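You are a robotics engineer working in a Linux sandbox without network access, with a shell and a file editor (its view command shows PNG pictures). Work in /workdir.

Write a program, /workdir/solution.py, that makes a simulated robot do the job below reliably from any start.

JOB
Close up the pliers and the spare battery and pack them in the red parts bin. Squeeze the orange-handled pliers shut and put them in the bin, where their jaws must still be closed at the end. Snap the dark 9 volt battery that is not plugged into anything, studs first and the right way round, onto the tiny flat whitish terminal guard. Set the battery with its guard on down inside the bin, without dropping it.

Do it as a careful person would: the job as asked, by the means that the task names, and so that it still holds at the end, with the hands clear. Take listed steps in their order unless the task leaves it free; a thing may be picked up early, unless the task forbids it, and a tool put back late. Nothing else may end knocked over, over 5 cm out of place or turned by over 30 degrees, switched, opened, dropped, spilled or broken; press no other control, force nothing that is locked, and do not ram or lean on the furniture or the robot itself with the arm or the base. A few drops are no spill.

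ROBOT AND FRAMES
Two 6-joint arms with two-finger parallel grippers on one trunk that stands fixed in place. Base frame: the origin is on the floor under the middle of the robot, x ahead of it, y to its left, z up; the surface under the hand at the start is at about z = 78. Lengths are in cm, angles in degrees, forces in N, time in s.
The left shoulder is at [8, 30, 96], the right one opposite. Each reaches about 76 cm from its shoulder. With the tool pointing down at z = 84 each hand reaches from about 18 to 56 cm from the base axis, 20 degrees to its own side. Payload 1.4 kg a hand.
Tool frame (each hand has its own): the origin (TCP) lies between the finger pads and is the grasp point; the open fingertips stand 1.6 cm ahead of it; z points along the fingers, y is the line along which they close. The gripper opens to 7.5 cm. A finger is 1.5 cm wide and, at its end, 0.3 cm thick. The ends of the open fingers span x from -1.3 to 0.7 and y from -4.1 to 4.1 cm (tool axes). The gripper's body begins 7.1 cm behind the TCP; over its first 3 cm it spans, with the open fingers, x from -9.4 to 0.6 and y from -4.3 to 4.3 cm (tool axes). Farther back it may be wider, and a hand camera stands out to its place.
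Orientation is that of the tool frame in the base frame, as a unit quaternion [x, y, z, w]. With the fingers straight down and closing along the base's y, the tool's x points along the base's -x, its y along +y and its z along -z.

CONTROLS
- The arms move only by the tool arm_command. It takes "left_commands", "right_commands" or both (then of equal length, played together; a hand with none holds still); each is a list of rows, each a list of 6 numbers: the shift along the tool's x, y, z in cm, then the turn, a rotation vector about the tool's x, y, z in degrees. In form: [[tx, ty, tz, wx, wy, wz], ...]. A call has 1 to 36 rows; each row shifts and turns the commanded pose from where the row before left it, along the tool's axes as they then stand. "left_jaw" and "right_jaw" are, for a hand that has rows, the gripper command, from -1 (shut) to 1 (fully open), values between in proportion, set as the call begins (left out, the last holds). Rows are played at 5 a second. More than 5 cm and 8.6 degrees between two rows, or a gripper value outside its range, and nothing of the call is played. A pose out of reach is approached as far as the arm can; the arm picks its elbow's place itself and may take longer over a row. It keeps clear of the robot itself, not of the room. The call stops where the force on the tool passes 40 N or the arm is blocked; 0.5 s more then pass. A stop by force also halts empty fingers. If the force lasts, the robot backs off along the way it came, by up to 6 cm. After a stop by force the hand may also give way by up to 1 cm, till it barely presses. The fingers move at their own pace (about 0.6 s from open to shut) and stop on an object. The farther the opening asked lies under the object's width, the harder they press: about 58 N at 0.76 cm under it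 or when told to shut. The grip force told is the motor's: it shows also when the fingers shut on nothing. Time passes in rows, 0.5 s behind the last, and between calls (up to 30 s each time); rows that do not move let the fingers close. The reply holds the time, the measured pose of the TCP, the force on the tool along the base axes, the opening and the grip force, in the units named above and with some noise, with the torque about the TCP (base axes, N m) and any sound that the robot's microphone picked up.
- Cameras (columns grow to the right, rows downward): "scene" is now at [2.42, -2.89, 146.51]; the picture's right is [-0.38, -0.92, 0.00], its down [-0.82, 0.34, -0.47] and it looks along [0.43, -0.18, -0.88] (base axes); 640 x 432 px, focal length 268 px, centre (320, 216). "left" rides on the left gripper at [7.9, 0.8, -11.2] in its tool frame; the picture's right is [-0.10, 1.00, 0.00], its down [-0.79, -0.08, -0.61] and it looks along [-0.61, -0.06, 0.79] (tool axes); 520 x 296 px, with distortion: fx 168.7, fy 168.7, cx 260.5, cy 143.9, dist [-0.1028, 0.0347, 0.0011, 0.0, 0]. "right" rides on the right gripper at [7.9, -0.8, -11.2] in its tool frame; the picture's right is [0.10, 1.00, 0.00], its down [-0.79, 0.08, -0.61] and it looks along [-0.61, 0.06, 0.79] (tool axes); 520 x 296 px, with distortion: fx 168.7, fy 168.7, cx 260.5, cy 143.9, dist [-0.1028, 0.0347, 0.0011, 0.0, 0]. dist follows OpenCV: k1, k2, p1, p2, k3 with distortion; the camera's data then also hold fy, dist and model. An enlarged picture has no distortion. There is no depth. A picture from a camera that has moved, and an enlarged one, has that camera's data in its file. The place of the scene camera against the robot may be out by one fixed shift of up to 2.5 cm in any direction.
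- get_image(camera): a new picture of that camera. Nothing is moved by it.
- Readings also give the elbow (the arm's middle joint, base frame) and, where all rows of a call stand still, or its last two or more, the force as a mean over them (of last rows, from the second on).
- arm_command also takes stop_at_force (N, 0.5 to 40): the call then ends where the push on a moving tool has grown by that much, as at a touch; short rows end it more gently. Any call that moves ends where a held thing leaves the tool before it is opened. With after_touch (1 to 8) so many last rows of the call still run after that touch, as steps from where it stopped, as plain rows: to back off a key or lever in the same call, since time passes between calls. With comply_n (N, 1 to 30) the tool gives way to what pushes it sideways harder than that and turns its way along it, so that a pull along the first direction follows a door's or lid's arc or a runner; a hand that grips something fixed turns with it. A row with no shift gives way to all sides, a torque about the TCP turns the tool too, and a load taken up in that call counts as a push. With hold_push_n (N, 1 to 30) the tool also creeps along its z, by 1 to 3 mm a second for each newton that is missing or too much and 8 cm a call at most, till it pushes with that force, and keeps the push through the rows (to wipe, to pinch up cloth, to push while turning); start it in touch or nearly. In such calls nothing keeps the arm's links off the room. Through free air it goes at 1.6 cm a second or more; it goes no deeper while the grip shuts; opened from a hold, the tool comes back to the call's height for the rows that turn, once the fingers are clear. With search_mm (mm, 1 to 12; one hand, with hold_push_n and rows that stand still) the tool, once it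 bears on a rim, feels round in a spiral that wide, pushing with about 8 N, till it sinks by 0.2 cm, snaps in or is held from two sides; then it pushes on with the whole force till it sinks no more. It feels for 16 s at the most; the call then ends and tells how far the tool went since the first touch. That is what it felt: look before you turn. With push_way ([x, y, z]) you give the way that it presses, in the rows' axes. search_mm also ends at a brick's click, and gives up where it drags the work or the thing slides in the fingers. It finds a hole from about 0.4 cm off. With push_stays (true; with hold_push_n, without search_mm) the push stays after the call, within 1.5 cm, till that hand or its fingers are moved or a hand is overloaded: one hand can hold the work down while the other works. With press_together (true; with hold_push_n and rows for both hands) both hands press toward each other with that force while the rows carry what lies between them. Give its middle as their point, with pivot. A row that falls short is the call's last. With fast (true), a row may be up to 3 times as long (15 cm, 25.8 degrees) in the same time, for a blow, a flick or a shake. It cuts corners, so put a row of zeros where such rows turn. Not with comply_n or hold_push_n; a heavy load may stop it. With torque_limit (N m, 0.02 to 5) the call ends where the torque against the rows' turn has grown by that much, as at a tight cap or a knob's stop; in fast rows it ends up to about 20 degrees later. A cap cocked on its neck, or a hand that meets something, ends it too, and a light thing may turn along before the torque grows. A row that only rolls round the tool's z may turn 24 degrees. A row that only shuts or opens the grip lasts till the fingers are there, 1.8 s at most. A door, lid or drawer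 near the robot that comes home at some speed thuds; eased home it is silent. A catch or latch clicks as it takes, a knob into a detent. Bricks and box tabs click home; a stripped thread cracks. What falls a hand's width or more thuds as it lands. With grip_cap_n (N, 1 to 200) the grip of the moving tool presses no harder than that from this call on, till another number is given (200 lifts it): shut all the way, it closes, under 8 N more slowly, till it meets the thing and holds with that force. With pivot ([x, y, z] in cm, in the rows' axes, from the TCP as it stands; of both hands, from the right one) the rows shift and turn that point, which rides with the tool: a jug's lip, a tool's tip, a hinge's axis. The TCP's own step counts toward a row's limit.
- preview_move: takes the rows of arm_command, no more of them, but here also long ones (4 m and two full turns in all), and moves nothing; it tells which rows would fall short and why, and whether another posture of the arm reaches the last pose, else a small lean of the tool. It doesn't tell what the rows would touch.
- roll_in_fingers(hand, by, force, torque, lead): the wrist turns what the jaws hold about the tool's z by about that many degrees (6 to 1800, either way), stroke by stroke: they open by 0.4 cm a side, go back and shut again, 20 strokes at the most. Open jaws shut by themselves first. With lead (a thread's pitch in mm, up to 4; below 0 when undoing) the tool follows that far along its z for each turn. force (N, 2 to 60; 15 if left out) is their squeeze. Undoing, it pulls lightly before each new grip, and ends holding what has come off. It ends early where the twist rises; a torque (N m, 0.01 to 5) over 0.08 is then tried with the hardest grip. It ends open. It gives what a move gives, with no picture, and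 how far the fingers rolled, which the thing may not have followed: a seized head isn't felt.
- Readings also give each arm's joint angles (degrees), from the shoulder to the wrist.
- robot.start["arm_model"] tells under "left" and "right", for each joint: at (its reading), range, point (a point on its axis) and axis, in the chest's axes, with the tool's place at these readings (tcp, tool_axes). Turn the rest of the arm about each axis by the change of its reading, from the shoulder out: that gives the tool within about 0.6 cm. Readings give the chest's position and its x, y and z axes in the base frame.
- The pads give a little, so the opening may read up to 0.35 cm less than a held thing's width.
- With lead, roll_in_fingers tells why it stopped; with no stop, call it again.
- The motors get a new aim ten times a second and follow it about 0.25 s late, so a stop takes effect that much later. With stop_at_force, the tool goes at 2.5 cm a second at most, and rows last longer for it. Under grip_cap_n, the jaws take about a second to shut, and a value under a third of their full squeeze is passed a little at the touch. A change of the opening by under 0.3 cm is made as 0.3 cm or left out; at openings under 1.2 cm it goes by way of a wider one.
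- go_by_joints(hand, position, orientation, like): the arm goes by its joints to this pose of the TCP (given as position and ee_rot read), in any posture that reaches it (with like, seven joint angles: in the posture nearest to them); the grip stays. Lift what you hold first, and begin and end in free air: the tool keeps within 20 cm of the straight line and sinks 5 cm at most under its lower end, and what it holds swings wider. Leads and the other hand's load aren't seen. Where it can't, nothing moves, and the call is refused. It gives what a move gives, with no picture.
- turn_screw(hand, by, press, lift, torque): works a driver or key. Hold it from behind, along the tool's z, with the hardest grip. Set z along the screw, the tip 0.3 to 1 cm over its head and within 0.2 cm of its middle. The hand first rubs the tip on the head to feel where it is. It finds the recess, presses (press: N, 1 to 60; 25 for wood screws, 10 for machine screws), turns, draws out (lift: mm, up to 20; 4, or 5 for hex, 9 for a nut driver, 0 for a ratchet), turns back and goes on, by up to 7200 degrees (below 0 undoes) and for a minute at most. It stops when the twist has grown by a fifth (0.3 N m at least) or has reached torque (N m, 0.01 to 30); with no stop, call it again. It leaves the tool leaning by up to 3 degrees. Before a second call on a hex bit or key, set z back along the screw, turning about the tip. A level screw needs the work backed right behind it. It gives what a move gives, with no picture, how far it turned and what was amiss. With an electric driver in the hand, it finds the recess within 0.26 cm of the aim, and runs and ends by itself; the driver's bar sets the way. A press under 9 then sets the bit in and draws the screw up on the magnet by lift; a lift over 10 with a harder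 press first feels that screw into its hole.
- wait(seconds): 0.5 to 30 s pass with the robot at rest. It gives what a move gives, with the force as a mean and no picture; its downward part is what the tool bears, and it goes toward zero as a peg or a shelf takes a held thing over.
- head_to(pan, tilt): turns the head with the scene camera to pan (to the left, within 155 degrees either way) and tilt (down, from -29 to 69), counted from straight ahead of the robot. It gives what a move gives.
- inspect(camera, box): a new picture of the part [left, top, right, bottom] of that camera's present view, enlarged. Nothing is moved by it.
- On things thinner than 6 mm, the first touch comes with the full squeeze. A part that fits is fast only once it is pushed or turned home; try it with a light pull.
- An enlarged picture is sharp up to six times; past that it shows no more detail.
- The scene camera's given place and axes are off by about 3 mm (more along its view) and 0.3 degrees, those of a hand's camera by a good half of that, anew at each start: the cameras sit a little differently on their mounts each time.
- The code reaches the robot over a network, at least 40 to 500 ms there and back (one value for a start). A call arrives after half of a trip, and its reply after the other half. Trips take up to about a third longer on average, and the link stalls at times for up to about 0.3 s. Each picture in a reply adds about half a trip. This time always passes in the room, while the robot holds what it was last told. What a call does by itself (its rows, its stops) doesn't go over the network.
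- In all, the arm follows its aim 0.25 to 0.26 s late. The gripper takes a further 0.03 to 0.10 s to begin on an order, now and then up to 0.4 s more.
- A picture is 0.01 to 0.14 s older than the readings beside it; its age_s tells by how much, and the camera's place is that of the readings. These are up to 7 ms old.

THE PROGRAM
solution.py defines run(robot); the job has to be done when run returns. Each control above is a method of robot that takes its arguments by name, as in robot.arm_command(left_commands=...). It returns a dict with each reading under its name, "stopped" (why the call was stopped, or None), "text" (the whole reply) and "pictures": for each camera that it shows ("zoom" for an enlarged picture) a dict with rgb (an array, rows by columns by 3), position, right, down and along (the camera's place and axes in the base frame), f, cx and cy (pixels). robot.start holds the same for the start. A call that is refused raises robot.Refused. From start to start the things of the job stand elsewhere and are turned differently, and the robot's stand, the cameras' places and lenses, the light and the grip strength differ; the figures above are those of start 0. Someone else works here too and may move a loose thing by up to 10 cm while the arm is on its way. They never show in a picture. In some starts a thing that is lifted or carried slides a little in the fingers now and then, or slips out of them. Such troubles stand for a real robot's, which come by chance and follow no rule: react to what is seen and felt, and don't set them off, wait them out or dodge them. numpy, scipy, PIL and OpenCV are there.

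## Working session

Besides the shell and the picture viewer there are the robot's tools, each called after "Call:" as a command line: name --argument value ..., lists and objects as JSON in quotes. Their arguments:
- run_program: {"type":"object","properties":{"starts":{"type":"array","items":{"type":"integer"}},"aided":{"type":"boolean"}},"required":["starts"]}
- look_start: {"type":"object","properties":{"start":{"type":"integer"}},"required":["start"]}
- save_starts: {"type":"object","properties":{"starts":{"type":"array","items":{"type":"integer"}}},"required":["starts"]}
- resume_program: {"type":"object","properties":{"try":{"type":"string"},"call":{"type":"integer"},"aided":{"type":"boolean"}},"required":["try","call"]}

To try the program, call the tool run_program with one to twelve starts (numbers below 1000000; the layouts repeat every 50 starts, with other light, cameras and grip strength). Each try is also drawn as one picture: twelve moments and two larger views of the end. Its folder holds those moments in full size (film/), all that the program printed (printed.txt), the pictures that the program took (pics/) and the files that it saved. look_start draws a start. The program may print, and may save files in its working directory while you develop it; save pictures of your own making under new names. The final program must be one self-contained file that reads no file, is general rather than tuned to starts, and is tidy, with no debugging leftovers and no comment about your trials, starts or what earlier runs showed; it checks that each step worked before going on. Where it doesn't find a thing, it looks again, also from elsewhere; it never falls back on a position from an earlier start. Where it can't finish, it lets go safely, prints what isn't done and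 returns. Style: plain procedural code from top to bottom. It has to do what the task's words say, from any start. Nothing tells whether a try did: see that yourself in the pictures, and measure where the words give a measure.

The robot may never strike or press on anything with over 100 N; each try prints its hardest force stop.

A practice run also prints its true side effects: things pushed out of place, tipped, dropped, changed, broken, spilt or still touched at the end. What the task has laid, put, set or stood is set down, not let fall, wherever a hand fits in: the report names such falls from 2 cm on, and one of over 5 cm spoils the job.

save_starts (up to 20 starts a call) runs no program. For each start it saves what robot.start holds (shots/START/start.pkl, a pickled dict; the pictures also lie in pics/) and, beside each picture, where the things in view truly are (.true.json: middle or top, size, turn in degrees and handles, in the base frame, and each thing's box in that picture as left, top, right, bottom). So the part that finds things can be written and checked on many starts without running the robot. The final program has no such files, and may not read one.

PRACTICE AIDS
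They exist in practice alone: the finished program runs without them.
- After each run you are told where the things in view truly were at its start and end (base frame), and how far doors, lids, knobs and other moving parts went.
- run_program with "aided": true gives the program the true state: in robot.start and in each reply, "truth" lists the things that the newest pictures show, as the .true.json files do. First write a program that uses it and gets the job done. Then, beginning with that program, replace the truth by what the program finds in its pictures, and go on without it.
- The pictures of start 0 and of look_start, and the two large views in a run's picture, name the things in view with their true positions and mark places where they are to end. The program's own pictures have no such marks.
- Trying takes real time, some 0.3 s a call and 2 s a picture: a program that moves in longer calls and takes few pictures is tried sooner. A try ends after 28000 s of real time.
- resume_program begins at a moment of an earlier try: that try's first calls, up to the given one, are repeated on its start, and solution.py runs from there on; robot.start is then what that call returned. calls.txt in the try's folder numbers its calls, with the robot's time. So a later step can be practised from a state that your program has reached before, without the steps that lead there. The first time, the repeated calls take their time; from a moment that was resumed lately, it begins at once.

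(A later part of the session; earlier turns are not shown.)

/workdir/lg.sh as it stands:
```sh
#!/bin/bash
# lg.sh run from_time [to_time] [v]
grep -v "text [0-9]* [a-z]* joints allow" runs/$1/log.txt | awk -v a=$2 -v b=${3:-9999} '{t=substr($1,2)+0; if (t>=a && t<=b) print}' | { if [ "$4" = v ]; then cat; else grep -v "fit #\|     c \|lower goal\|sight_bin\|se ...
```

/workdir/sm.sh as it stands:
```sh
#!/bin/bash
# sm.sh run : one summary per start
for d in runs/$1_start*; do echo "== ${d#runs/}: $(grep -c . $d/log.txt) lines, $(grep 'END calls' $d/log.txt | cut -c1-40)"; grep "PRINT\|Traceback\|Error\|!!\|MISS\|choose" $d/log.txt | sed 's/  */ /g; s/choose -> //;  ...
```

Call:
run_program --starts '[0,1,12,14,22,31]' --aided true

```text
start 0: the program ran to its end; ended at 684 s after 499 calls; force stops 0; side effects: none; picture: runs/027_start0/film.png
truly, at the start (base frame, cm): pliers handle middle [27.3, -20.6, 78.9], turned to 30.0 degrees (shut 0.0, open 30.0); orange combination pliers middle [32.5, -18.9, 78.9], turned -66.0 degrees; battery terminal guard middle [35.0, 15.4, 78.3], turned 137.0 degrees; spare 9 volt battery middle [48.0, 20.0, 80.3], turned -90.0 degrees; short red wire middle [54.5, -26.6, 78.2], turned -116.0 degrees; cream surface socket middle [64.9, 30.8, 80.0], turned -84.0 degrees; red parts bin middle [50.0, -7.0, 84.2], turned 0.0 degrees; light blue cable middle [67.6, -35.9, 78.8]; white cable middle [70.4, -40.0, 79.2]; clear-handled screwdriver middle [68.4, -5.5, 78.8], turned 17.0 degrees; white switch third rocker middle [65.0, 4.2, 80.4], turned to 7.0 degrees (shut -7.0, open 7.0); tall blue housing middle [56.5, 63.5, 81.2], turned -104.0 degrees; white switch second rocker middle [66.9, 4.1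, 80.4], turned to 7.0 degrees (shut -7.0, open 7.0); white triple switch middle [66.9, 4.1, 79.2], turned -93.0 degrees; dark blue cable middle [75.2, -41.0, 78.3]; white switch first rocker middle [68.9, 4.0, 80.4], turned to -7.0 degrees (shut -7.0, open 7.0)
truly, at the end (base frame, cm): pliers handle middle [48.8, -3.4, 79.3], turned to -0.0 degrees (shut 0.0, open 30.0); orange combination pliers middle [51.3, -5.3, 79.3], turned -89.0 degrees; reject bin top [50.2, -4.9, 78.4], turned -2.0 degrees; battery terminal guard middle [39.1, -37.1, 79.0], turned 122.0 degrees; spare 9 volt battery middle [37.0, -38.4, 78.9], turned 122.0 degrees; cream surface socket middle [64.9, 30.8, 80.0], turned -84.0 degrees; tall blue housing middle [56.5, 63.5, 81.2], turned -104.0 degrees; light blue cable middle [67.6, -35.9, 78.8]; white cable middle [70.4, -40.0, 79.2]; red parts bin middle [50.2, -4.9, 84.2], turned -2.0 degrees
truly, parts that move: pliers handle turns from 0 (shut) to 30 (open) degrees: 30 at the start, -0 to 30 on the way, -0 at the end; white switch third rocker turns from -7 (shut) to 7 (open) degrees: 7 at the start, 7 to 7 on the way, 7 at the end; white switch second rocker turns from -7 (shut) to 7 (open) degrees: 7 at the start, 7 to 7 on the way, 7 at the end; white switch first rocker turns from -7 (shut) to 7 (open) degrees: -7 at the start, -7 to -7 on the way, -7 at the end
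Trouble: the pliers did not come down where it should.
Trouble: the right arm is at the end of its reach.
Trouble: no hand has room to move the battery.
Trouble: no hand has room to move the battery.
Trouble: no hand has room to move the battery.
Trouble: no hand has room to move the battery.
Trouble: no hand has room to move the battery.
Trouble: no hand has room to move the battery.
Trouble: no hand has room to move the battery.
Trouble: no hand has room to move the battery.
Not done: the battery is not packed.

start 1: the program ran to its end; ended at 645 s after 621 calls; force stops 0; side effects: reject bin is still touched; picture: runs/027_start1/film.png
truly, at the start (base frame, cm): pliers handle middle [31.3, -12.6, 78.9], turned to 30.0 degrees (shut 0.0, open 30.0); orange combination pliers middle [36.5, -14.1, 78.9], turned -100.0 degrees; battery terminal guard middle [41.7, 16.2, 78.3], turned 106.0 degrees; spare 9 volt battery middle [53.0, 20.0, 80.3], turned -90.0 degrees; short red wire middle [59.5, -26.6, 78.2], turned -116.0 degrees; red parts bin middle [52.6, -3.9, 84.2], turned 180.0 degrees; cream surface socket middle [69.9, 30.8, 80.0], turned -84.0 degrees; light blue cable middle [72.6, -35.9, 78.8]; white cable middle [75.4, -40.0, 79.2]; clear-handled screwdriver middle [73.4, -5.5, 78.8], turned 17.0 degrees; tall blue housing middle [61.5, 63.5, 81.2], turned -104.0 degrees; white switch second rocker middle [71.9, 4.1, 80.4], turned to 7.0 degrees (shut -7.0, open 7.0); white triple switch middle [71.9, 4.1, 79.2], turned -93.0 degrees; dark blue cable middle [80.2, -41.0, 78.3]; white switch first rocker middle [73.9, 4.0, 80.4], turned to -7.0 degrees (shut -7.0, open 7.0)
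truly, at the end (base frame, cm): pliers handle middle [52.8, -2.1, 79.3], turned to 0.0 degrees (shut 0.0, open 30.0); orange combination pliers middle [55.7, -3.4, 79.3], turned -75.0 degrees; battery terminal guard middle [41.7, 16.2, 78.3], turned 106.0 degrees; red parts bin middle [52.0, -3.2, 84.3], turned 180.0 degrees; clear-handled screwdriver middle [73.4, -5.5, 78.8], turned 17.0 degrees; blue insulation offcut middle [70.1, -19.8, 78.2], turned 136.0 degrees; copper snippet middle [70.8, -19.8, 78.1], turned -56.0 degrees; copper snippet middle [72.2, -18.6, 78.1], turned 131.0 degrees; red insulation offcut middle [75.6, -14.9, 78.2], turned 142.0 degrees; red insulation offcut middle [75.5, -20.3, 78.2], turned 136.0 degrees; white switch third rocker middle [70.0, 4.2, 80.4], turned to 7.0 degrees (shut -7.0, open 7.0); copper snippet middle [76.3, -19.0, 78.1], turned -107.0 degrees; white switch second rocker middle [71.9, 4.1, 80.4], turned to 7.0 degrees (shut -7.0, open 7.0); white triple switch middle [71.9, 4.1, 79.2], turned -93.0 degrees; short red wire middle [75.0, -25.4, 78.2], turned 153.0 degrees; half-stripped blue wire middle [79.6, -6.1, 78.2], turned -176.0 degrees
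truly, parts that move: pliers handle turns from 0 (shut) to 30 (open) degrees: 30 at the start, -0 to 30 on the way, 0 at the end; white switch second rocker turns from -7 (shut) to 7 (open) degrees: 7 at the start, 7 to 7 on the way, 7 at the end; white switch first rocker turns from -7 (shut) to 7 (open) degrees: -7 at the start, -7 to -7 on the way, -7 at the end; white switch third rocker turns from -7 (shut) to 7 (open) degrees: 7 at the start, 7 to 7 on the way, 7 at the end
Trouble: the pliers is not where it was.
Trouble: the pliers is not where it was.
Trouble: the left hand was held up.
Trouble: the left hand was held up.
Trouble: no hand has room to move the pliers.
Trouble: the pliers is not where it was.
Trouble: the pliers is not where it was.
Trouble: the right hand has no free way.
Trouble: the pliers is not where it was.
Trouble: the right hand was held up.
Trouble: the right hand was held up.
Not done: the pliers are not packed shut; the guard is not on the battery; the battery is not packed.

start 12: the program ran to its end; ended at 268 s after 235 calls; force stops 0; side effects: none; picture: runs/027_start12/film.png
truly, at the start (base frame, cm): pliers handle middle [31.6, -23.2, 78.9], turned to 30.0 degrees (shut 0.0, open 30.0); orange combination pliers middle [37.0, -22.7, 78.9], turned -79.0 degrees; battery terminal guard middle [36.8, 5.4, 78.3], turned -140.0 degrees; spare 9 volt battery middle [53.0, 20.0, 80.3], turned -90.0 degrees; short red wire middle [59.5, -26.6, 78.2], turned -116.0 degrees; red parts bin middle [53.4, -11.2, 84.2], turned 178.0 degrees; cream surface socket middle [69.9, 30.8, 80.0], turned -84.0 degrees; light blue cable middle [72.6, -35.9, 78.8]; white cable middle [75.4, -40.0, 79.2]; clear-handled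 screwdriver middle [73.4, -5.5, 78.8], turned 17.0 degrees; tall blue housing middle [61.5, 63.5, 81.2], turned -104.0 degrees; white switch third rocker middle [70.0, 4.2, 80.4], turned to 7.0 degrees (shut -7.0, open 7.0); white switch second rocker middle [71.9, 4.1, 80.4], turned to 7.0 degrees (shut -7.0, open 7.0); white triple switch middle [71.9, 4.1, 79.2], turned -93.0 degrees; single-stripped white lead middle [71.5, -1.3, 78.2], turned -168.0 degrees; dark blue cable middle [80.2, -41.0, 78.3]
truly, at the end (base frame, cm): pliers handle middle [53.8, -10.3, 79.3], turned to -0.0 degrees (shut 0.0, open 30.0); orange combination pliers middle [56.6, -11.8, 79.3], turned -79.0 degrees; battery terminal guard middle [36.8, 5.4, 78.3], turned -140.0 degrees; spare 9 volt battery middle [53.0, 20.0, 80.3], turned -90.0 degrees; red parts bin middle [53.4, -11.2, 84.2], turned 179.0 degrees; cream surface socket middle [69.9, 30.8, 80.0], turned -84.0 degrees; tall blue housing middle [61.5, 63.5, 81.2], turned -104.0 degrees; light blue cable middle [72.6, -35.9, 78.8]; white cable middle [75.4, -40.0, 79.2]
truly, parts that move: pliers handle turns from 0 (shut) to 30 (open) degrees: 30 at the start, -0 to 30 on the way, -0 at the end; white switch third rocker turns from -7 (shut) to 7 (open) degrees: 7 at the start, 7 to 7 on the way, 7 at the end; white switch second rocker turns from -7 (shut) to 7 (open) degrees: 7 at the start, 7 to 7 on the way, 7 at the end; white switch first rocker turns from -7 (shut) to 7 (open) degrees: -7 at the start, -7 to -7 on the way, -7 at the end
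Trouble: the pliers is not where it was.
Trouble: the battery is not where it was.
Trouble: the bin cannot be found.
Trouble: the bin cannot be found.
Trouble: the bin cannot be found.
Trouble: the bin cannot be found.
Trouble: the bin cannot be found.
Trouble: the bin cannot be found.
Trouble: the bin cannot be found.
Trouble: the bin cannot be found.
Not done: the guard is not on the battery; the battery is not packed.

start 14: the program ran to its end; ended at 1030 s after 793 calls; force stops 0; side effects: none; picture: runs/027_start14/film.png
truly, at the start (base frame, cm): pliers handle middle [37.9, -11.8, 78.9], turned to 30.0 degrees (shut 0.0, open 30.0); orange combination pliers middle [43.2, -13.1, 78.9], turned -98.0 degrees; battery terminal guard middle [38.5, 16.9, 78.3], turned 139.0 degrees; spare 9 volt battery middle [58.0, 20.0, 80.3], turned -90.0 degrees; short red wire middle [64.5, -26.6, 78.2], turned -116.0 degrees; red parts bin middle [60.0, -7.0, 84.2], turned 0.0 degrees; cream surface socket middle [74.9, 30.8, 80.0], turned -84.0 degrees; light blue cable middle [77.6, -35.9, 78.8]; white cable middle [80.4, -40.0, 79.2]; clear-handled screwdriver middle [78.4, -5.5, 78.8], turned 17.0 degrees; tall blue housing middle [66.5, 63.5, 81.2], turned -104.0 degrees; white switch third rocker middle [75.0, 4.2, 80.4], turned to 7.0 degrees (shut -7.0, open 7.0)
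truly, at the end (base frame, cm): pliers handle middle [60.3, -4.3, 79.3], turned to 0.0 degrees (shut 0.0, open 30.0); orange combination pliers middle [62.5, -6.6, 79.3], turned -97.0 degrees; battery terminal guard middle [63.4, -12.4, 78.7], turned 163.0 degrees; spare 9 volt battery middle [63.4, -12.4, 81.1], turned 163.0 degrees; tall blue housing middle [66.5, 63.5, 81.2], turned -104.0 degrees; red parts bin middle [60.0, -6.3, 84.2], turned 0.0 degrees; cream surface socket middle [74.9, 30.8, 80.0], turned -84.0 degrees
truly, parts that move: pliers handle turns from 0 (shut) to 30 (open) degrees: 30 at the start, -0 to 30 on the way, 0 at the end; white switch third rocker turns from -7 (shut) to 7 (open) degrees: 7 at the start, 7 to 7 on the way, 7 at the end; earth terminal screw turns from 0 (shut) to 540 (open) degrees: 0 at the start, 0 to 0 on the way, 0 at the end; white switch second rocker turns from -7 (shut) to 7 (open) degrees: 7 at the start, 7 to 7 on the way, 7 at the end; white switch first rocker turns from -7 (shut) to 7 (open) degrees: -7 at the start, -7 to -7 on the way, -7 at the end
Trouble: the pliers cannot be seen in the fingers.
Trouble: the pliers cannot be seen in the fingers.
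Trouble: the fingers did not get down beside the battery.
Trouble: the battery does not snap onto the guard.
Done.

start 22: the program ran to its end; ended at 485 s after 336 calls; force stops 0; side effects: none; picture: runs/027_start22/film.png
truly, at the start (base frame, cm): pliers handle middle [32.0, -14.5, 78.9], turned to 30.0 degrees (shut 0.0, open 30.0); orange combination pliers middle [37.4, -15.5, 78.9], turned -95.0 degrees; battery terminal guard middle [43.0, 4.3, 78.3], turned 51.0 degrees; spare 9 volt battery middle [53.0, 20.0, 80.3], turned -90.0 degrees; short red wire middle [59.5, -26.6, 78.2], turned -116.0 degrees; red parts bin middle [55.0, -7.0, 84.2], turned 0.0 degrees; cream surface socket middle [69.9, 30.8, 80.0], turned -84.0 degrees; light blue cable middle [72.6, -35.9, 78.8]; white cable middle [75.4, -40.0, 79.2]; clear-handled screwdriver middle [73.4, -5.5, 78.8], turned 17.0 degrees; tall blue housing middle [61.5, 63.5, 81.2], turned -104.0 degrees; white switch third rocker middle [70.0, 4.2, 80.4], turned to 7.0 degrees (shut -7.0, open 7.0); white switch second rocker middle [71.9, 4.1, 80.4], turned to 7.0 degrees (shut -7.0, open 7.0); white triple switch middle [71.9, 4.1, 79.2], turned -93.0 degrees; dark blue cable middle [80.2, -41.0, 78.3]; white switch first rocker middle [73.9, 4.0, 80.4], turned to -7.0 degrees (shut -7.0, open 7.0)
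truly, at the end (base frame, cm): pliers handle middle [54.0, -4.8, 79.3], turned to 0.0 degrees (shut 0.0, open 30.0); orange combination pliers middle [56.6, -6.7, 79.3], turned -86.0 degrees; battery terminal guard middle [37.0, 36.6, 78.3], turned 137.0 degrees; spare 9 volt battery middle [53.0, 20.0, 80.3], turned -90.0 degrees; cream surface socket middle [69.9, 30.8, 80.0], turned -84.0 degrees; tall blue housing middle [61.5, 63.5, 81.2], turned -104.0 degrees; red parts bin middle [55.0, -6.8, 84.2], turned 0.0 degrees; light blue cable middle [72.6, -35.9, 78.8]; white cable middle [75.4, -40.0, 79.2]
truly, parts that move: pliers handle turns from 0 (shut) to 30 (open) degrees: 30 at the start, -0 to 30 on the way, 0 at the end; white switch third rocker turns from -7 (shut) to 7 (open) degrees: 7 at the start, 7 to 7 on the way, 7 at the end; white switch second rocker turns from -7 (shut) to 7 (open) degrees: 7 at the start, 7 to 7 on the way, 7 at the end; white switch first rocker turns from -7 (shut) to 7 (open) degrees: -7 at the start, -7 to -7 on the way, -7 at the end
Trouble: the pliers did not come down where it should.
Trouble: no hand has room to move the guard.
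Trouble: no hand has room to move the guard.
Trouble: no hand has room to move the guard.
Trouble: no hand has room to move the guard.
Trouble: no hand has room to move the guard.
Trouble: no hand has room to move the guard.
Trouble: no hand has room to move the guard.
Trouble: no hand has room to move the guard.
Trouble: no hand has room to move the guard.
Not done: the guard is not on the battery; the battery is not packed.

start 31: the program ran to its end; ended at 479 s after 328 calls; force stops 0; side effects: none; picture: runs/027_start31/film.png
truly, at the start (base frame, cm): pliers handle middle [31.0, -11.3, 78.9], turned to 30.0 degrees (shut 0.0, open 30.0); orange combination pliers middle [35.4, -8.0, 78.9], turned -48.0 degrees; battery terminal guard middle [40.0, 15.1, 78.3], turned -157.0 degrees; spare 9 volt battery middle [53.0, 25.0, 80.3], turned -90.0 degrees; short red wire middle [59.5, -21.6, 78.2], turned -116.0 degrees; red parts bin middle [54.8, 10.3, 84.2], turned 0.0 degrees; cream surface socket middle [69.9, 35.8, 80.0], turned -84.0 degrees; light blue cable middle [72.6, -30.9, 78.8]; white cable middle [75.4, -35.0, 79.2]; white triple switch middle [71.9, 9.1, 79.2], turned -93.0 degrees; white switch first rocker middle [73.9, 9.0, 80.4], turned to -7.0 degrees (shut -7.0, open 7.0); single-stripped white lead middle [71.5, 3.7, 78.2], turned -168.0 degrees; dark blue cable middle [80.2, -36.0, 78.3]; clear-handled screwdriver middle [73.4, -0.5, 78.8], turned 17.0 degrees; dark red cable middle [81.3, -38.9, 78.8]
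truly, at the end (base frame, cm): pliers handle middle [35.8, -0.1, 78.9], turned to 0.0 degrees (shut 0.0, open 30.0); orange combination pliers middle [38.5, -1.7, 78.9], turned -83.0 degrees; battery terminal guard middle [40.0, 15.1, 78.3], turned -157.0 degrees; spare 9 volt battery middle [53.0, 25.0, 80.3], turned -90.0 degrees; short red wire middle [59.5, -21.6, 78.2], turned -116.0 degrees; red parts bin middle [54.8, 10.3, 84.2], turned 0.0 degrees; cream surface socket middle [69.9, 35.8, 80.0], turned -84.0 degrees; light blue cable middle [72.6, -30.9, 78.8]; tall blue housing middle [61.5, 68.5, 81.2], turned -104.0 degrees; white cable middle [75.4, -35.0, 79.2]
truly, parts that move: pliers handle turns from 0 (shut) to 30 (open) degrees: 30 at the start, -0 to 30 on the way, 0 at the end; white switch first rocker turns from -7 (shut) to 7 (open) degrees: -7 at the start, -7 to -7 on the way, -7 at the end; white switch second rocker turns from -7 (shut) to 7 (open) degrees: 7 at the start, 7 to 7 on the way, 7 at the end
Trouble: the pliers is not where it was.
Trouble: the left hand was held up.
Trouble: the pliers cannot be seen in the fingers.
Trouble: the pliers cannot be seen in the fingers.
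Trouble: the pliers cannot be seen in the fingers.
Trouble: the pliers cannot be seen in the fingers.
Trouble: the pliers cannot be seen in the fingers.
Trouble: the pliers cannot be seen in the fingers.
Trouble: the pliers cannot be seen in the fingers.
Trouble: the pliers cannot be seen in the fingers.
Not done: the pliers are not packed shut; the guard is not on the battery; the battery is not packed.
```

```bash
cd /workdir; W=190 ./lg.sh 027_start0 0 130 | cut -c1-190
```

```text
[1] text 2 taken
[1] route -> right to [ 36. -38. 99.] q [-25. -1. 105. 63. 33. -66.] least 6.00 top 99 call 2
[6] route -> left to [36. 38. 99.] q [ 25. -1. 105. 63. -33. 66.] least 6.00 top 99 call 4
[11] find -> bin [49.17 -6.4 78. ] y0.1 t0.0 open 30 head -0.54 TRUE [50.0, -7.0, 84.2] y0.0 t0
[11] find -> pliers [ 31.89 -22.59 78. ] y-51.8 t0.0 open 30 head -0.54 TRUE [32.5, -18.9, 78.9] y-66.0 t0 pivot [33.0, -23.3, 78.9] open 30.0
[11] find -> battery [47.29 20.73 78. ] y-90.1 t0.0 open 30 head -0.54 TRUE [48.0, 20.0, 80.3] y-90.0 t0
[11] find -> guard [34.15 16.1 78. ] y137.5 t0.0 open 30 head -0.54 TRUE [35.0, 15.4, 78.3] y137.0 t0
[22] route -> right to [ 34.34 -25.71 83.68] q [ 7. 16. 120. 39. -10. 54.] least 2.61 top 99 call 17
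[28] look -> right pliers [ 31.75 -22.7 78. ] y-51.0 t0.0 err [-0.6 0.47 -0.14] [ 2.76 -2.35 -5.05] TRUE [32.5, -18.9, 78.9] y-66.0 t0 pivot [33.0, -23.3, 78.9] open 30.0
[32] look -> right pliers [ 31.59 -22.69 78. ] y-50.8 t0.0 err [-0.6 0.47 -0.43] [ 2.75 -2.36 -5.05] TRUE [32.5, -18.9, 78.9] y-66.0 t0 pivot [33.0, -23.3, 78.9] open 30.0
[39] lower -> right height -0.18 off [-0.33 -0.02 -0.18] [-0.06 0.55 -0.06] F [-2.5, -1.2, 1.1]
[49] look -> right pliers [ 31.31 -22.5 78. ] y-54.4 t0.0 err [-0.6 0.47 -0.34] [ 2.75 -2.37 -5.05] TRUE [31.2, -18.9, 78.9] y-55.0 t0 pivot [32.6, -23.1, 78.9] open -0.0
[49] choose -> pliers right width 6.5 grip z [-0.17 0. -0.98] goal [ 48.94 -10.82 78.36] y-90.2 t2.1 final True
[54] route -> right to [ 29.21 -19.4 83.77] q [ 27. 8. 128. 49. 8. -104.] least 2.29 top 86 call 44
[67] look -> right pliers [ 31.98 -22.59 78. ] y-55.4 t0.0 err [-1.4 0.64 -0.23] [ 2.24 -3.54 -5.63] TRUE [31.2, -18.9, 78.9] y-55.0 t0 pivot [32.6, -23.1, 78.9] open -0.0
[72] look -> right pliers [ 31.95 -22.58 78. ] y-55.0 t0.0 err [-1.4 0.64 -0.27] [ 2.23 -3.54 -5.63] TRUE [31.2, -18.9, 78.9] y-55.0 t0 pivot [32.6, -23.1, 78.9] open -0.0
[80] lower -> right height -0.02 off [-0.15 -0.05 -0.02] [0.03 0.73 0.01] F [1.6, 0.1, 0.7]
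[87] check_grip -> slid 0.09 gap 6.56 in tool [4.06 0.12 1.07] now [ 32.13 -22.58 82.11] y-54.8 t0.6 TRUE [31.3, -18.8, 83.1] y-54.0 t1 pivot [32.8, -23.0, 83.1] open -0.0
[87] choose -> pliers right width 6.56 grip z [-0.18 -0. -0.98] goal [ 49.28 -10.87 78.68] y-89.6 t2.2 final True
[87] route -> right to [49.34 -7.02 84.36] q [ 29. 67. 30. 82. 7. -67.] least 0.35 top 99 call 72
[97] check_grip -> slid 0.19 gap 6.53 in tool [4.03 0.02 1.17] now [ 50.91 -12.18 87.61] y-87.7 t10.5 TRUE [53.3, -6.7, 87.5] y-87.0 t12 pivot [52.3, -11.0, 88.0] open -0.0
[97] route -> right to [49.34 -7.02 84.36] q [ 29. 69. 28. 82. 4. -66.] least 0.35 top 91 call 78
[114] check_grip -> slid 0.13 gap 6.53 in tool [4.01 0.01 1.18] now [ 49.54 -10.84 82.62] y-88.5 t2.7 TRUE [52.3, -5.8, 82.7] y-88.0 t5 pivot [51.2, -10.0, 83.0] open -0.0
[126] lower -> right height 1.21 off [ 0.11 -0.14 1.89] [ 0.06 -0.08 -0.07] F [-7.4, -3.4, -3.9]
```

```bash
cd /workdir; W=130 ./sm.sh 027 | grep -v "no hand has\|cannot be found" | head -90
```

```text
== 027_start0: 524 lines, [684] END calls 499 real 1313 cpu 156 {'
[49] pliers right width 6.5 goal [ 48.94 -10.82 78.36] y-90.2 t2.1 final True
[87] pliers right width 6.56 goal [ 49.28 -10.87 78.68] y-89.6 t2.2 final True
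[131] PRINT Trouble: the pliers did not come down where it should.
[141] pliers right width 6.53 goal [49.17 -9.67 78.37] y-89.9 t0.9 final True
[204] battery left width 2.6 goal [34.16 16.09 78.6 ] y137.5 t0.0 final True
[247] battery left width 2.55 goal [34.16 16.09 78.6 ] y137.5 t0.0 final True
[264] battery left width 2.55 goal [34.16 16.09 78.6 ] y137.5 t0.0 final True
[324] MISS [ 0.04 -0.1 ]
[328] !! arm_command 278 None snap
[339] battery left width 2.53 goal [30. 9. 78.4] y-120.0 t0.0 final False
[374] battery right width 2.6 goal [ 44.81 -12.49 78.91] y89.9 t3.8 final True
[418] battery right width 2.55 goal [ 44.95 -11.95 78.82] y90.7 t0.6 final True
[455] battery right width 2.53 goal [ 52.91 -11.94 78.94] y-159.5 t4.8 final True
[478] PRINT Trouble: the right arm is at the end of its reach.
[487] battery right width 2.53 goal [ 53.09 -12.35 78.87] y-153.6 t3.2 final True
[507] battery right width 2.53 goal [ 52.91 -13.91 79.06] y-1.3 t11.9 final True
[684] PRINT Not done: the battery is not packed.
== 027_start1: 615 lines, [644] END calls 621 real 903 cpu 77 {'he
[44] pliers left width 6.5 goal [53.2 -9.3 78.94] y-82.7 t16.0 final True
[69] PRINT Trouble: the pliers is not where it was.
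[116] PRINT Trouble: the pliers is not where it was.
[123] pliers right width 6.5 goal [ 29.53 -22.73 78. ] y-90.0 t0.0 final False
[155] pliers right width 6.54 goal [ 32.53 -22.73 78. ] y-90.0 t0.0 final False
[181] pliers left width 6.5 goal [53.17 -9.3 78.76] y-81.3 t14.0 final True
[217] PRINT Trouble: the left hand was held up.
[232] pliers left width 6.55 goal [53.63 -9.14 79.55] y-78.2 t14.5 final True
[314] PRINT Trouble: the left hand was held up.
[432] PRINT Trouble: the pliers is not where it was.
[528] PRINT Trouble: the pliers is not where it was.
[570] PRINT Trouble: the right hand has no free way.
[638] PRINT Trouble: the pliers is not where it was.
[641] PRINT Trouble: the right hand was held up.
[644] PRINT Trouble: the right hand was held up.
[644] PRINT Not done: the pliers are not packed shut; the guard is not on the battery; the battery is not packed.
== 027_start12: 231 lines, [249] END calls 235 real 423 cpu 37 {'he
[29] PRINT Trouble: the pliers is not where it was.
[103] pliers right width 6.5 goal [ 56.54 -16.76 78.64] y-84.4 t13.5 final True
[146] pliers right width 6.5 goal [ 56.83 -16.64 78.63] y-80.4 t12.9 final True
[212] battery left width 2.6 goal [37.67 4.61 78.6 ] y-139.8 t0.0 final True
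[243] PRINT Trouble: the battery is not where it was.
[249] PRINT Not done: the guard is not on the battery; the battery is not packed.
== 027_start14: 815 lines, [1030] END calls 793 real 1660 cpu 77 {'
[53] pliers right width 6.5 goal [61.65 -9.92 78.66] y-97.2 t9.5 final True
[93] PRINT Trouble: the pliers cannot be seen in the fingers.
[104] pliers right width 6.5 goal [61.63 -9.84 78.59] y-97.9 t9.4 final True
[120] PRINT Trouble: the pliers cannot be seen in the fingers.
[128] pliers right width 6.5 goal [61.62 -9.91 79.28] y-98.9 t11.6 final True
[217] guard left width 2.0 goal [39. 18. 78.] y150.0 t0.0 final True
[273] guard left width 1.9 goal [39. 18. 78.] y150.0 t0.0 final True
[303] battery left width 2.6 goal [39.01 17.97 78.6 ] y149.8 t0.0 final True
[326] PRINT Trouble: the fingers did not get down beside the battery.
[332] battery left width 2.6 goal [39. 17.9 78.6] y149.4 t0.0 final True
[371] battery left width 2.52 goal [39. 17.9 78.6] y149.4 t0.0 final True
[388] battery left width 2.52 goal [39. 17.9 78.6] y149.4 t0.0 final True
[428] MISS [-0.12 0.16]
[475] MISS [-0.14 0.24]
[522] MISS [-0. 0.24]
[570] MISS [0.09 0.33]
[594] battery left width 2.52 goal [36. 15. 78.] y150.0 t0.0 final True
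[621] PRINT Trouble: the battery does not snap onto the guard.
[628] battery left width 2.6 goal [37.56 19.65 78.6 ] y149.6 t0.0 final True
[667] battery left width 2.55 goal [37.56 19.65 78.6 ] y149.6 t0.0 final True
[684] battery left width 2.55 goal [37.56 19.65 78.6 ] y149.6 t0.0 final True
[730] MISS [-0.26 -0.26]
[781] MISS [-0.2 0.16]
[852] MISS [0.14 0.24]
[855] !! arm_command 669 None snap
[866] battery left width 2.52 goal [36. 15. 78.4] y120.0 t0.0 final False
[900] battery right width 2.6 goal [ 64.82 -11.41 79. ] y159.9 t7.2 final True
[952] battery right width 2.52 goal [ 64.97 -11.02 79.02] y162.9 t8.2 final True
[1030] PRINT Done.
== 027_start22: 325 lines, [485] END calls 336 real 912 cpu 160 {'h
[48] pliers right width 6.5 goal [56.13 -9.97 79.33] y-90.8 t4.7 final True
[86] pliers right width 6.46 goal [56.24 -9.92 78.34] y-90.4 t3.4 final True
[150] PRINT Trouble: the pliers did not come down where it should.
[166] pliers right width 6.46 goal [56.46 -9.79 78.35] y-86.2 t2.3 final True
[219] guard left width 2.0 goal [36. 6. 78.] y-120.0 t0.0 final True
[485] PRINT Not done: the guard is not on the battery; the battery is not packed.
== 027_start31: 355 lines, [479] END calls 328 real 889 cpu 56 {'he
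[30] PRINT Trouble: the pliers is not where it was.
[88] pliers left width 6.5 goal [56.35 15.17 78.82] y80.7 t18.1 final True
[143] PRINT Trouble: the left hand was held up.
[160] pliers left width 6.25 goal [56.05 15.25 78.75] y82.1 t14.6 final True
[180] PRINT Trouble: the pliers cannot be seen in the fingers.
[192] pliers left width 6.25 goal [56.17 15.21 78.78] y82.1 t15.7 final True
[212] PRINT Trouble: the pliers cannot be seen in the fingers.
[225] pliers left width 6.25 goal [56.27 15.27 78.84] y80.9 t15.5 final True
[245] PRINT Trouble: the pliers cannot be seen in the fingers.
[257] pliers left width 6.25 goal [56.6 15.21 78.93] y78.6 t18.1 final True
```

```bash
cd /workdir; W=170 ./lg.sh 027_start0 11 204 v | grep -v "     c \|set_gap\|lower goal" | cut -c1-170
```

```text
[11] find -> bin [49.17 -6.4 78. ] y0.1 t0.0 open 30 head -0.54 TRUE [50.0, -7.0, 84.2] y0.0 t0
[11] find -> pliers [ 31.89 -22.59 78. ] y-51.8 t0.0 open 30 head -0.54 TRUE [32.5, -18.9, 78.9] y-66.0 t0 pivot [33.0, -23.3, 78.9] open 30.0
[11] find -> battery [47.29 20.73 78. ] y-90.1 t0.0 open 30 head -0.54 TRUE [48.0, 20.0, 80.3] y-90.0 t0
[11] find -> guard [34.15 16.1 78. ] y137.5 t0.0 open 30 head -0.54 TRUE [35.0, 15.4, 78.3] y137.0 t0
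[11] fit #5 left bin 1.00 moved [-2.13 3.93 3.27] [-3.08 -0.36 2.45]
[11] fit #5 left bin 1.00 moved [ 0. -0.01 0. ] [-0.02 0.01 -0.01]
[11] sight_bin -> left True err [-0.95 1.28 -0.69] [ 3.1 0.35 -2.44]
[11] fit #6 right bin 1.00 moved [ 0.71 1.71 -1.93] [-1.99 1.37 0.77]
[11] fit #6 right bin 1.00 moved [ 0. 0. -0.] [ 0.01 -0.01 0.01]
[11] sight_bin -> right True err [-1.15 -0.19 0.52] [ 1.94 -1.42 -4.38]
[22] route -> right to [ 34.34 -25.71 83.68] q [ 7. 16. 120. 39. -10. 54.] least 2.61 top 99 call 17
[28] fit #8 right bin 0.77 moved [ 0.46 0.09 -0.86] [-0.79 0.95 0.67]
[28] fit #8 right bin 0.77 moved [-0. 0. -0.] [-0. 0. 0.]
[28] sight_bin -> right True err [-0.6 0.47 0.89] [ 2.75 -2.35 -5.05]
[28] fit #9 right pliers 0.84 moved [-0.31 0.46 0.91] [-0. -0. 0.6]
[28] fit #9 right pliers 0.54 moved [ 0.03 -0.34 -0.01] [ 0. 0. -0.65]
[28] fit #9 right pliers 0.70 moved [ 0.02 -0.17 0.19] [ 0. 0. -0.89]
[28] fit #9 right pliers 0.87 moved [-0.01 0. 0.11] [-0. 0. 0.18]
[28] look -> right pliers [ 31.75 -22.7 78. ] y-51.0 t0.0 err [-0.6 0.47 -0.14] [ 2.76 -2.35 -5.05] TRUE [32.5, -18.9, 78.9] y-66.0 t0 pivot [33.0, -23.3, 78.9] open 30.0
[32] fit #10 right pliers 0.90 moved [-0.16 0.18 0.27] [0. 0.01 0.11]
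[32] fit #10 right pliers 0.62 moved [ 0.15 -0.13 0.12] [-0. 0. 1.65]
[32] fit #10 right pliers 0.82 moved [-0.01 -0.03 0.26] [-0. 0. 0.29]
[32] fit #10 right pliers 0.90 moved [-0.01 0.01 0.03] [0. 0. 0.04]
[32] look -> right pliers [ 31.59 -22.69 78. ] y-50.8 t0.0 err [-0.6 0.47 -0.43] [ 2.75 -2.36 -5.05] TRUE [32.5, -18.9, 78.9] y-66.0 t0 pivot [33.0, -23.3, 78.9] open 30.
[34] c [ 34.16 -25.79 81.95] r [ 0.04 -0.03 -0.18] F [2.2, 0.1, 2.6] gap 5.81 strain [-0.26 -0.13 -0.3 ] 
[34] c [ 34.06 -25.83 81.39] r [-0.08 0.04 0.07] F [1.0, 0.6, 1.0] gap 5.81 strain [-0.23 -0.06 -0.33] 
[36] c [ 34.09 -25.79 80.8 ] r [0.08 0.09 0.12] F [-0.2, -0.6, 3.1] gap 5.81 strain [-0.24 -0.03 -0.33] 
[36] c [ 34.08 -25.81 80.52] r [0.08 0.09 0.12] F [-0.9, -0.2, 0.8] gap 5.81 strain [-0.23 0.02 -0.35] 
[37] c [ 34.08 -25.8 80.18] r [-0.05 -0.37 0.19] F [0.0, 0.0, 1.5] gap 5.81 strain [-0.22 0.05 -0.31] 
[38] c [ 33.92 -25.74 79.79] r [ 0.04 -0.02 -0.13] F [-3.3, -1.8, 0.6] gap 5.81 strain [-0.06 0.03 -0.23] 
[39] c [ 33.76 -25.78 79.5 ] r [-0.06 0.55 -0.06] F [-2.5, -1.2, 1.1] gap 5.81 strain [ 0.25 0.05 -0.05] 
[39] lower -> right height -0.18 off [-0.33 -0.02 -0.18] [-0.06 0.55 -0.06] F [-2.5, -1.2, 1.1]
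[49] fit #11 right pliers 0.93 moved [-0.03 0.08 -0.08] [0. 0. 1.47]
[49] fit #11 right pliers 0.93 moved [ 0. -0. -0.01] [0. 0. 0.01]
[49] fit #11 right pliers 0.73 moved [-0.04 0.07 -0.22] [0. 0. 0.18]
[49] fit #11 right pliers 0.67 moved [-0.1 0.15 -0.28] [0. 0. 0.65]
[49] look -> right pliers [ 31.31 -22.5 78. ] y-54.4 t0.0 err [-0.6 0.47 -0.34] [ 2.75 -2.37 -5.05] TRUE [31.2, -18.9, 78.9] y-55.0 t0 pivot [32.6, -23.1, 78.9] open -0.0
[49] choose -> pliers right width 6.5 grip z [-0.17 0. -0.98] goal [ 48.94 -10.82 78.36] y-90.2 t2.1 final True
[54] route -> right to [ 29.21 -19.4 83.77] q [ 27. 8. 128. 49. 8. -104.] least 2.29 top 86 call 44
[67] fit #12 right bin 0.99 moved [-0.12 0.11 -0.02] [0.58 1.15 0.62]
[67] fit #12 right bin 0.99 moved [-0. 0. 0.] [0. 0. 0.]
[67] sight_bin -> right True err [-1.4 0.64 -0.6 ] [ 2.21 -3.55 -5.63]
[67] fit #13 right pliers 0.91 moved [-0.21 0.08 -0.35] [-0.02 -0.01 -0.99]
[67] fit #13 right pliers 0.92 moved [-0.01 0.02 -0.02] [-0.01 -0. -0.01]
[67] fit #13 right pliers 0.68 moved [-0.18 0.29 -0.19] [-0.01 -0. -0.71]
[67] fit #13 right pliers 0.59 moved [ 0.06 -0.03 -0.01] [-0. -0. -2.87]
[67] look -> right pliers [ 31.98 -22.59 78. ] y-55.4 t0.0 err [-1.4 0.64 -0.23] [ 2.24 -3.54 -5.63] TRUE [31.2, -18.9, 78.9] y-55.0 t0 pivot [32.6, -23.1, 78.9] open -0.
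[72] fit #14 right pliers 0.90 moved [-0.03 0.15 0.04] [ 0. -0. 0.31]
[72] fit #14 right pliers 0.91 moved [ 0. -0. 0.] [ 0. -0. 0.]
[72] fit #14 right pliers 0.62 moved [-0.2 0.2 -0.15] [0. 0. 1.04]
[72] fit #14 right pliers 0.56 moved [-0.18 0.16 -0.11] [0. 0. 2.64]
[72] look -> right pliers [ 31.95 -22.58 78. ] y-55.0 t0.0 err [-1.4 0.64 -0.27] [ 2.23 -3.54 -5.63] TRUE [31.2, -18.9, 78.9] y-55.0 t0 pivot [32.6, -23.1, 78.9] open -0.
[74] c [ 29.9 -19.43 82.32] r [ 0.02 -0.2 -0.03] F [0.7, 0.7, 1.4] gap 7.48 strain [-0.19 -0.09 -0.33] 
[75] c [ 29.91 -19.4 81.73] r [-0.03 -0.04 -0.01] F [1.8, 0.5, 1.4] gap 7.48 strain [-0.22 -0.14 -0.33] 
[76] c [ 29.8 -19.48 81.07] r [-0.03 -0.04 -0.01] F [-0.5, 0.8, 1.5] gap 7.48 strain [-0.14 -0.12 -0.27] 
[77] c [ 29.82 -19.47 80.83] r [-0.02 -0.05 0.09] F [-0.4, 0.9, 1.7] gap 7.48 strain [-0.08 -0.1 -0.34] 
[78] c [ 29.89 -19.45 80.47] r [-0.03 -0.04 -0.01] F [-0.1, 0.9, 1.0] gap 7.48 strain [-0.08 -0.11 -0.27] 
[78] c [ 29.92 -19.5 80.21] r [-0.02 -0.05 0.09] F [-0.6, 0.8, 1.1] gap 7.48 strain [-0.12 -0.06 -0.32] 
[80] c [ 29.74 -19.51 79.75] r [0.03 0.73 0.01] F [1.6, 0.1, 0.7] gap 7.48 strain [ 0.03 -0.01 -0.15] 
[80] lower -> right height -0.02 off [-0.15 -0.05 -0.02] [0.03 0.73 0.01] F [1.6, 0.1, 0.7]
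[87] fit #15 right pliers 0.78 moved [-0.01 -0.01 -0.03] [ 0.1 -0.28 0.17]
[87] check_grip -> slid 0.09 gap 6.56 in tool [4.06 0.12 1.07] now [ 32.13 -22.58 82.11] y-54.8 t0.6 TRUE [31.3, -18.8, 83.1] y-54.0 t1 pivot [32.8, -23.0, 83.1] open -0.
[87] choose -> pliers right width 6.56 grip z [-0.18 -0. -0.98] goal [ 49.28 -10.87 78.68] y-89.6 t2.2 final True
[87] route -> right to [49.34 -7.02 84.36] q [ 29. 67. 30. 82. 7. -67.] least 0.35 top 99 call 72
[91] fit #16 right bin 0.99 moved [ 0.29 0.55 -0.25] [-1.99 -1.21 -0.72]
[91] fit #16 right bin 0.99 moved [-0. 0. 0.] [-0. 0. -0.]
[91] sight_bin -> right True err [-1.95 0.79 0.01] [ 4.19 -2.21 -4.99]
[94] fit #17 right bin 0.93 moved [-0.19 -0.1 -0.11] [-0.47 0.09 -0.05]
[94] fit #17 right bin 0.93 moved [ 0. -0. -0.] [-0. -0. -0.]
[94] sight_bin -> right True err [-1.79 0.7 0.06] [ 4.66 -2.28 -4.95]
[97] sight_bin -> right False err [-1.79 0.7 0.06] [ 4.66 -2.28 -4.95]
[97] fit #18 right pliers 0.84 moved [ 0.11 0.04 -0.09] [-0.2 -0.02 0.61]
[97] check_grip -> slid 0.19 gap 6.53 in tool [4.03 0.02 1.17] now [ 50.91 -12.18 87.61] y-87.7 t10.5 TRUE [53.3, -6.7, 87.5] y-87.0 t12 pivot [52.3, -11.0, 88.0] open -0
[97] route -> right to [49.34 -7.02 84.36] q [ 29. 69. 28. 82. 4. -66.] least 0.35 top 91 call 78
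[102] fit #19 right bin 0.95 moved [-0.36 -0.96 0.11] [-0.5 0.18 0.5 ]
[102] fit #19 right bin 0.97 moved [0. 0. 0.] [ 0. -0. -0.]
[102] sight_bin -> right True err [-1.51 1.54 -0.08] [ 5.15 -2.45 -5.45]
[106] fit #20 right bin 0.98 moved [ 0.4 0.82 -0.19] [ 0.43 -0.13 -0.23]
[106] fit #20 right bin 0.98 moved [ 0. 0. -0.] [ 0. -0. -0.]
[106] sight_bin -> right True err [-1.87 0.82 0.13] [ 4.72 -2.34 -5.22]
[110] sight_bin -> right False err [-1.87 0.82 0.13] [ 4.72 -2.34 -5.22]
[113] sight_bin -> right False err [-1.87 0.82 0.13] [ 4.72 -2.34 -5.22]
[114] fit #21 right pliers 0.85 moved [0. 0.03 0. ] [-0.28 -0.08 0.4 ]
[114] check_grip -> slid 0.13 gap 6.53 in tool [4.01 0.01 1.18] now [ 49.54 -10.84 82.62] y-88.5 t2.7 TRUE [52.3, -5.8, 82.7] y-88.0 t5 pivot [51.2, -10.0, 83.0] open -0.
[119] c [49.33 -6.95 84.12] r [-0.08 0.41 -0.01] F [7.1, 3.8, -3.6] gap 6.53 strain [0.48 0.55 0.91] 
[120] c [49.19 -7.11 82.25] r [-0.37 1.21 0.24] F [11.2, 6.9, -4.1] gap 6.53 strain [0.66 0.61 2.2 ] 
[121] c [49.44 -6.87 81.95] r [ 0.3 -0.03 0.11] F [1.4, 1.2, -2.0] gap 6.53 strain [0.59 0.42 1.9 ] 
[122] c [49.25 -6.96 81.76] r [0.23 0.21 0.14] F [-1.2, -1.2, -3.7] gap 6.53 strain [0.69 0.32 1.79] 
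[123] c [49.29 -6.9 81.75] r [ 0.28 -0.36 0.15] F [13.1, 7.5, -2.3] gap 6.53 strain [0.73 0.13 1.51] 
[124] c [49.27 -6.96 81.68] r [ 0.29 -0.33 -0.09] F [-5.6, -2.1, -3.0] gap 6.53 strain [ 0.76 -0.01 1.27] 
[125] c [49.28 -7.07 81.7 ] r [ 0.38 -0.1 -0.06] F [-6.0, -2.9, -3.1] gap 6.53 strain [ 0.78 -0.04 0.95] 
[126] c [49.41 -7.24 82.38] r [ 0.06 -0.08 -0.07] F [-7.4, -3.4, -3.9] gap 6.53 strain [0.64 0.09 0.86] 
[126] lower -> right height 1.21 off [ 0.11 -0.14 1.89] [ 0.06 -0.08 -0.07] F [-7.4, -3.4, -3.9]
[131] PRINT Trouble: the pliers did not come down where it should.
[131] route -> right to [ 34.13 -37.18 99.13] q [-25. -1. 105. 63. 33. -66.] least 2.09 top 106 call 110
[141] find -> bin [49.24 -5.17 78. ] y-0.8 t0.0 open 0 head -0.56 TRUE [50.1, -5.8, 84.2] y-1.0 t0
[141] find -> battery [47.28 20.73 78. ] y-90.2 t0.0 open 0 head -0.56 TRUE [48.0, 20.0, 80.3] y-90.0 t0
[141] find -> guard [34.16 16.09 78. ] y137.5 t0.0 open 0 head -0.56 TRUE [35.0, 15.4, 78.3] y137.0 t0
[141] fit #26 left bin 1.00 moved [ 0.1 0.46 -0.02] [-0.03 -0.08 0.09]
[141] fit #26 left bin 1.00 moved [ 0. -0. -0.] [ 0. -0. 0.]
[141] sight_bin -> left True err [-0.94 1.26 -0.63] [ 3.13 0.43 -2.54]
[141] fit #27 right bin 1.00 moved [-1.05 -1.29 1.38] [ 2.77 -0.6 -0.73]
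[141] fit #27 right bin 1.00 moved [ 0. -0. 0.] [-0.01 -0.01 -0. ]
[141] sight_bin -> right True err [-1.45 -0.09 0.52] [ 1.94 -1.82 -4.45]
[141] choose -> pliers right width 6.53 grip z [-0.19 -0. -0.98] goal [49.17 -9.67 78.37] y-89.9 t0.9 final True
[141] route -> right to [49.26 -5.98 84.33] q [ 30. 68. 30. 79. 9. -63.] least 0.27 top 104 call 123
[150] fit #29 right bin 0.98 moved [-0.04 -0.06 -0.01] [-0.47 0.52 0.69]
[150] fit #29 right bin 0.98 moved [-0. -0. 0.] [-0. -0. -0.]
[150] sight_bin -> right True err [-1.91 0.39 0.25] [ 2.43 -2.34 -5.13]
[153] fit #30 right bin 0.97 moved [ 0.14 -0.01 -0.17] [-0.45 -0.85 0.73]
[153] fit #30 right bin 0.97 moved [-0. -0. 0.] [0. 0. 0.]
[153] sight_bin -> right True err [-1.69 0.52 0.33] [ 2.82 -1.49 -5.89]
[155] fit #31 right bin 0.98 moved [-0.08 0.02 0.13] [-1.77 0.1 2.07]
[155] fit #31 right bin 0.98 moved [-0. 0. -0.] [ 0. -0. 0.]
[155] sight_bin -> right True err [-1.83 1.13 0.13] [ 4.61 -1.43 -4.98]
[155] fit #32 right pliers 0.84 moved [ 0.25 0.23 -0.05] [-0.07 -0.22 -0.1 ]
[155] check_grip -> slid 0.37 gap 6.51 in tool [ 3.85 -0.26 1.31] now [ 50.22 -11.03 88.47] y-78.1 t10.4 TRUE [51.4, -7.3, 89.4] y-78.0 t11 pivot [51.1, -11.8, 89.5] open
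[155] route -> right to [49.26 -5.98 84.33] q [ 29. 69. 28. 82. 7. -64.] least 0.28 top 93 call 130
[160] fit #33 right bin 0.95 moved [ 0.01 0.31 -0.01] [-0.12 -0.03 0.19]
[160] fit #33 right bin 0.95 moved [0. 0. 0.] [-0. -0. 0.]
[160] sight_bin -> right True err [-1.85 0.79 0.13] [ 4.73 -1.4 -5.18]
[164] fit #34 right bin 0.96 moved [-0. -0.23 -0.08] [-0.86 0.01 -0.24]
[164] fit #34 right bin 0.96 moved [ 0. -0. 0.] [-0. 0. -0.]
[164] sight_bin -> right True err [-1.83 0.8 0.15] [ 5.59 -1.37 -4.95]
[168] fit #35 right bin 0.95 moved [-0.04 -0.27 0.09] [0.42 0.05 0.1 ]
[168] fit #35 right bin 0.95 moved [ 0. -0. -0.] [-0. -0. 0.]
[168] sight_bin -> right True err [-1.8 1.16 0.08] [ 5.18 -1.44 -5.04]
[172] fit #36 right bin 0.72 moved [-0.16 0.07 0.1 ] [ 0.39 0.06 -0.19]
[172] fit #36 right bin 0.72 moved [ 0. 0. -0.] [-0. -0. 0.]
[172] sight_bin -> right True err [-1.65 1.17 -0.01] [ 4.79 -1.51 -4.84]
[176] sight_bin -> right False err [-1.65 1.17 -0.01] [ 4.79 -1.51 -4.84]
[179] sight_bin -> right False err [-1.65 1.17 -0.01] [ 4.79 -1.51 -4.84]
[179] fit #37 right pliers 0.84 moved [-0.21 -0.15 0.09] [-0.38 0.01 0.34]
[179] check_grip -> slid 0.34 gap 6.51 in tool [ 3.99 -0.05 1.19] now [49.34 -9.67 82.27] y-89.7 t0.6 TRUE [51.8, -4.8, 82.8] y-89.0 t4 pivot [50.6, -9.1, 83.0] open -0.0
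[184] c [49.23 -5.97 84.47] r [ 0.19 0.09 -0.17] F [4.1, 2.8, -3.0] gap 6.51 strain [0.42 0.36 1.27] 
[185] c [49.41 -5.84 84.06] r [ 0.25 -0.31 -0.23] F [8.8, 5.0, -3.6] gap 6.51 strain [0.28 0.23 1.1 ] 
[186] c [49.02 -6.03 82.98] r [-0.26 0.77 -0.16] F [11.0, 5.1, -2.9] gap 6.51 strain [0.52 0.28 1.58] 
[187] c [49.12 -5.99 82.41] r [-0.12 0.36 0.35] F [-2.7, -0.2, -5.0] gap 6.51 strain [0.64 0.28 1.55] 
[188] c [49.23 -5.88 81.67] r [0.11 0.13 0.16] F [-3.0, -1.5, -2.8] gap 6.51 strain [0.66 0.17 1.71] 
[189] c [49.29 -5.99 81.3 ] r [0.1 0.14 0.08] F [7.9, 5.0, -2.7] gap 6.51 strain [0.61 0.17 1.78] 
[190] c [49.3 -5.97 81.15] r [0.18 0.06 0.07] F [8.7, 6.1, -2.5] gap 6.51 strain [0.56 0.14 1.63] 
[191] c [49.28 -5.93 81.1 ] r [ 0.09 -0.16 -0.13] F [7.5, 3.8, -1.6] gap 6.51 strain [0.53 0.07 1.38] 
[192] c [49.31 -5.95 80.92] r [ 0.32 -0.42 -0.08] F [-0.8, -0.2, -2.0] gap 6.51 strain [0.45 0.02 1.26] 
[193] c [49.24 -5.99 80.87] r [-0.07 -0.17 0.03] F [12.0, 5.9, -2.1] gap 6.51 strain [ 0.42 -0. 1. ] 
[194] c [49.26 -6.01 80.76] r [-0.07 -0.17 0.03] F [3.5, 1.6, -1.1] gap 6.51 strain [0.38 0. 0.81] 
[195] c [49.24 -6.04 80.7 ] r [ 0.01 -0.23 -0.14] F [5.3, 2.9, -1.1] gap 6.49 strain [0.37 0.04 0.57] 
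[196] c [49.24 -6.02 80.67] r [ 0. -0.26 0.02] F [6.8, 4.3, -0.1] gap 6.49 strain [0.34 0.04 0.31] 
[197] c [49.11 -6.2 80.83] r [-0.27 0.59 -0.03] F [7.2, 3.9, -2.8] gap 6.49 strain [0.43 0.23 0.81] 
[197] lower -> right height 0.30 off [-0.11 -0.19 0.46] [-0.27 0.59 -0.03] F [7.2, 3.9, -2.8]
[204] fit #38 right pliers 0.69 moved [ 0.2 -0.06 0.17] [0. 0.01 1.06]
[204] fit #38 right pliers 0.67 moved [ 0.01 -0.03 0.07] [ 0. 0. -0.01]
[204] fit #38 right pliers 0.47 moved [-0.06 0.31 -0.01] [-0. 0. -1.7]
[204] fit #38 right pliers 0.40 moved [-0.07 0.34 0. ] [-0. -0. -3.29]
[204] look -> right pliers [48.78 -9.8 78.4 ] y-88.9 t0.0 err [-1.65 1.17 -0.26] [ 4.79 -1.52 -4.84] TRUE [51.3, -5.3, 79.3] y-89.0 t0 pivot [50.1, -9.6, 79.3] open -0.0
[204] choose -> battery left width 2.6 grip z [ 0. 0.17 -0.98] goal [34.16 16.09 78.6 ] y137.5 t0.0 final True
[204] route -> right to [ 34.35 -36.83 98.74] q [-25. -1. 105. 63. 33. -66.] least 2.35 top 109 call 178
```

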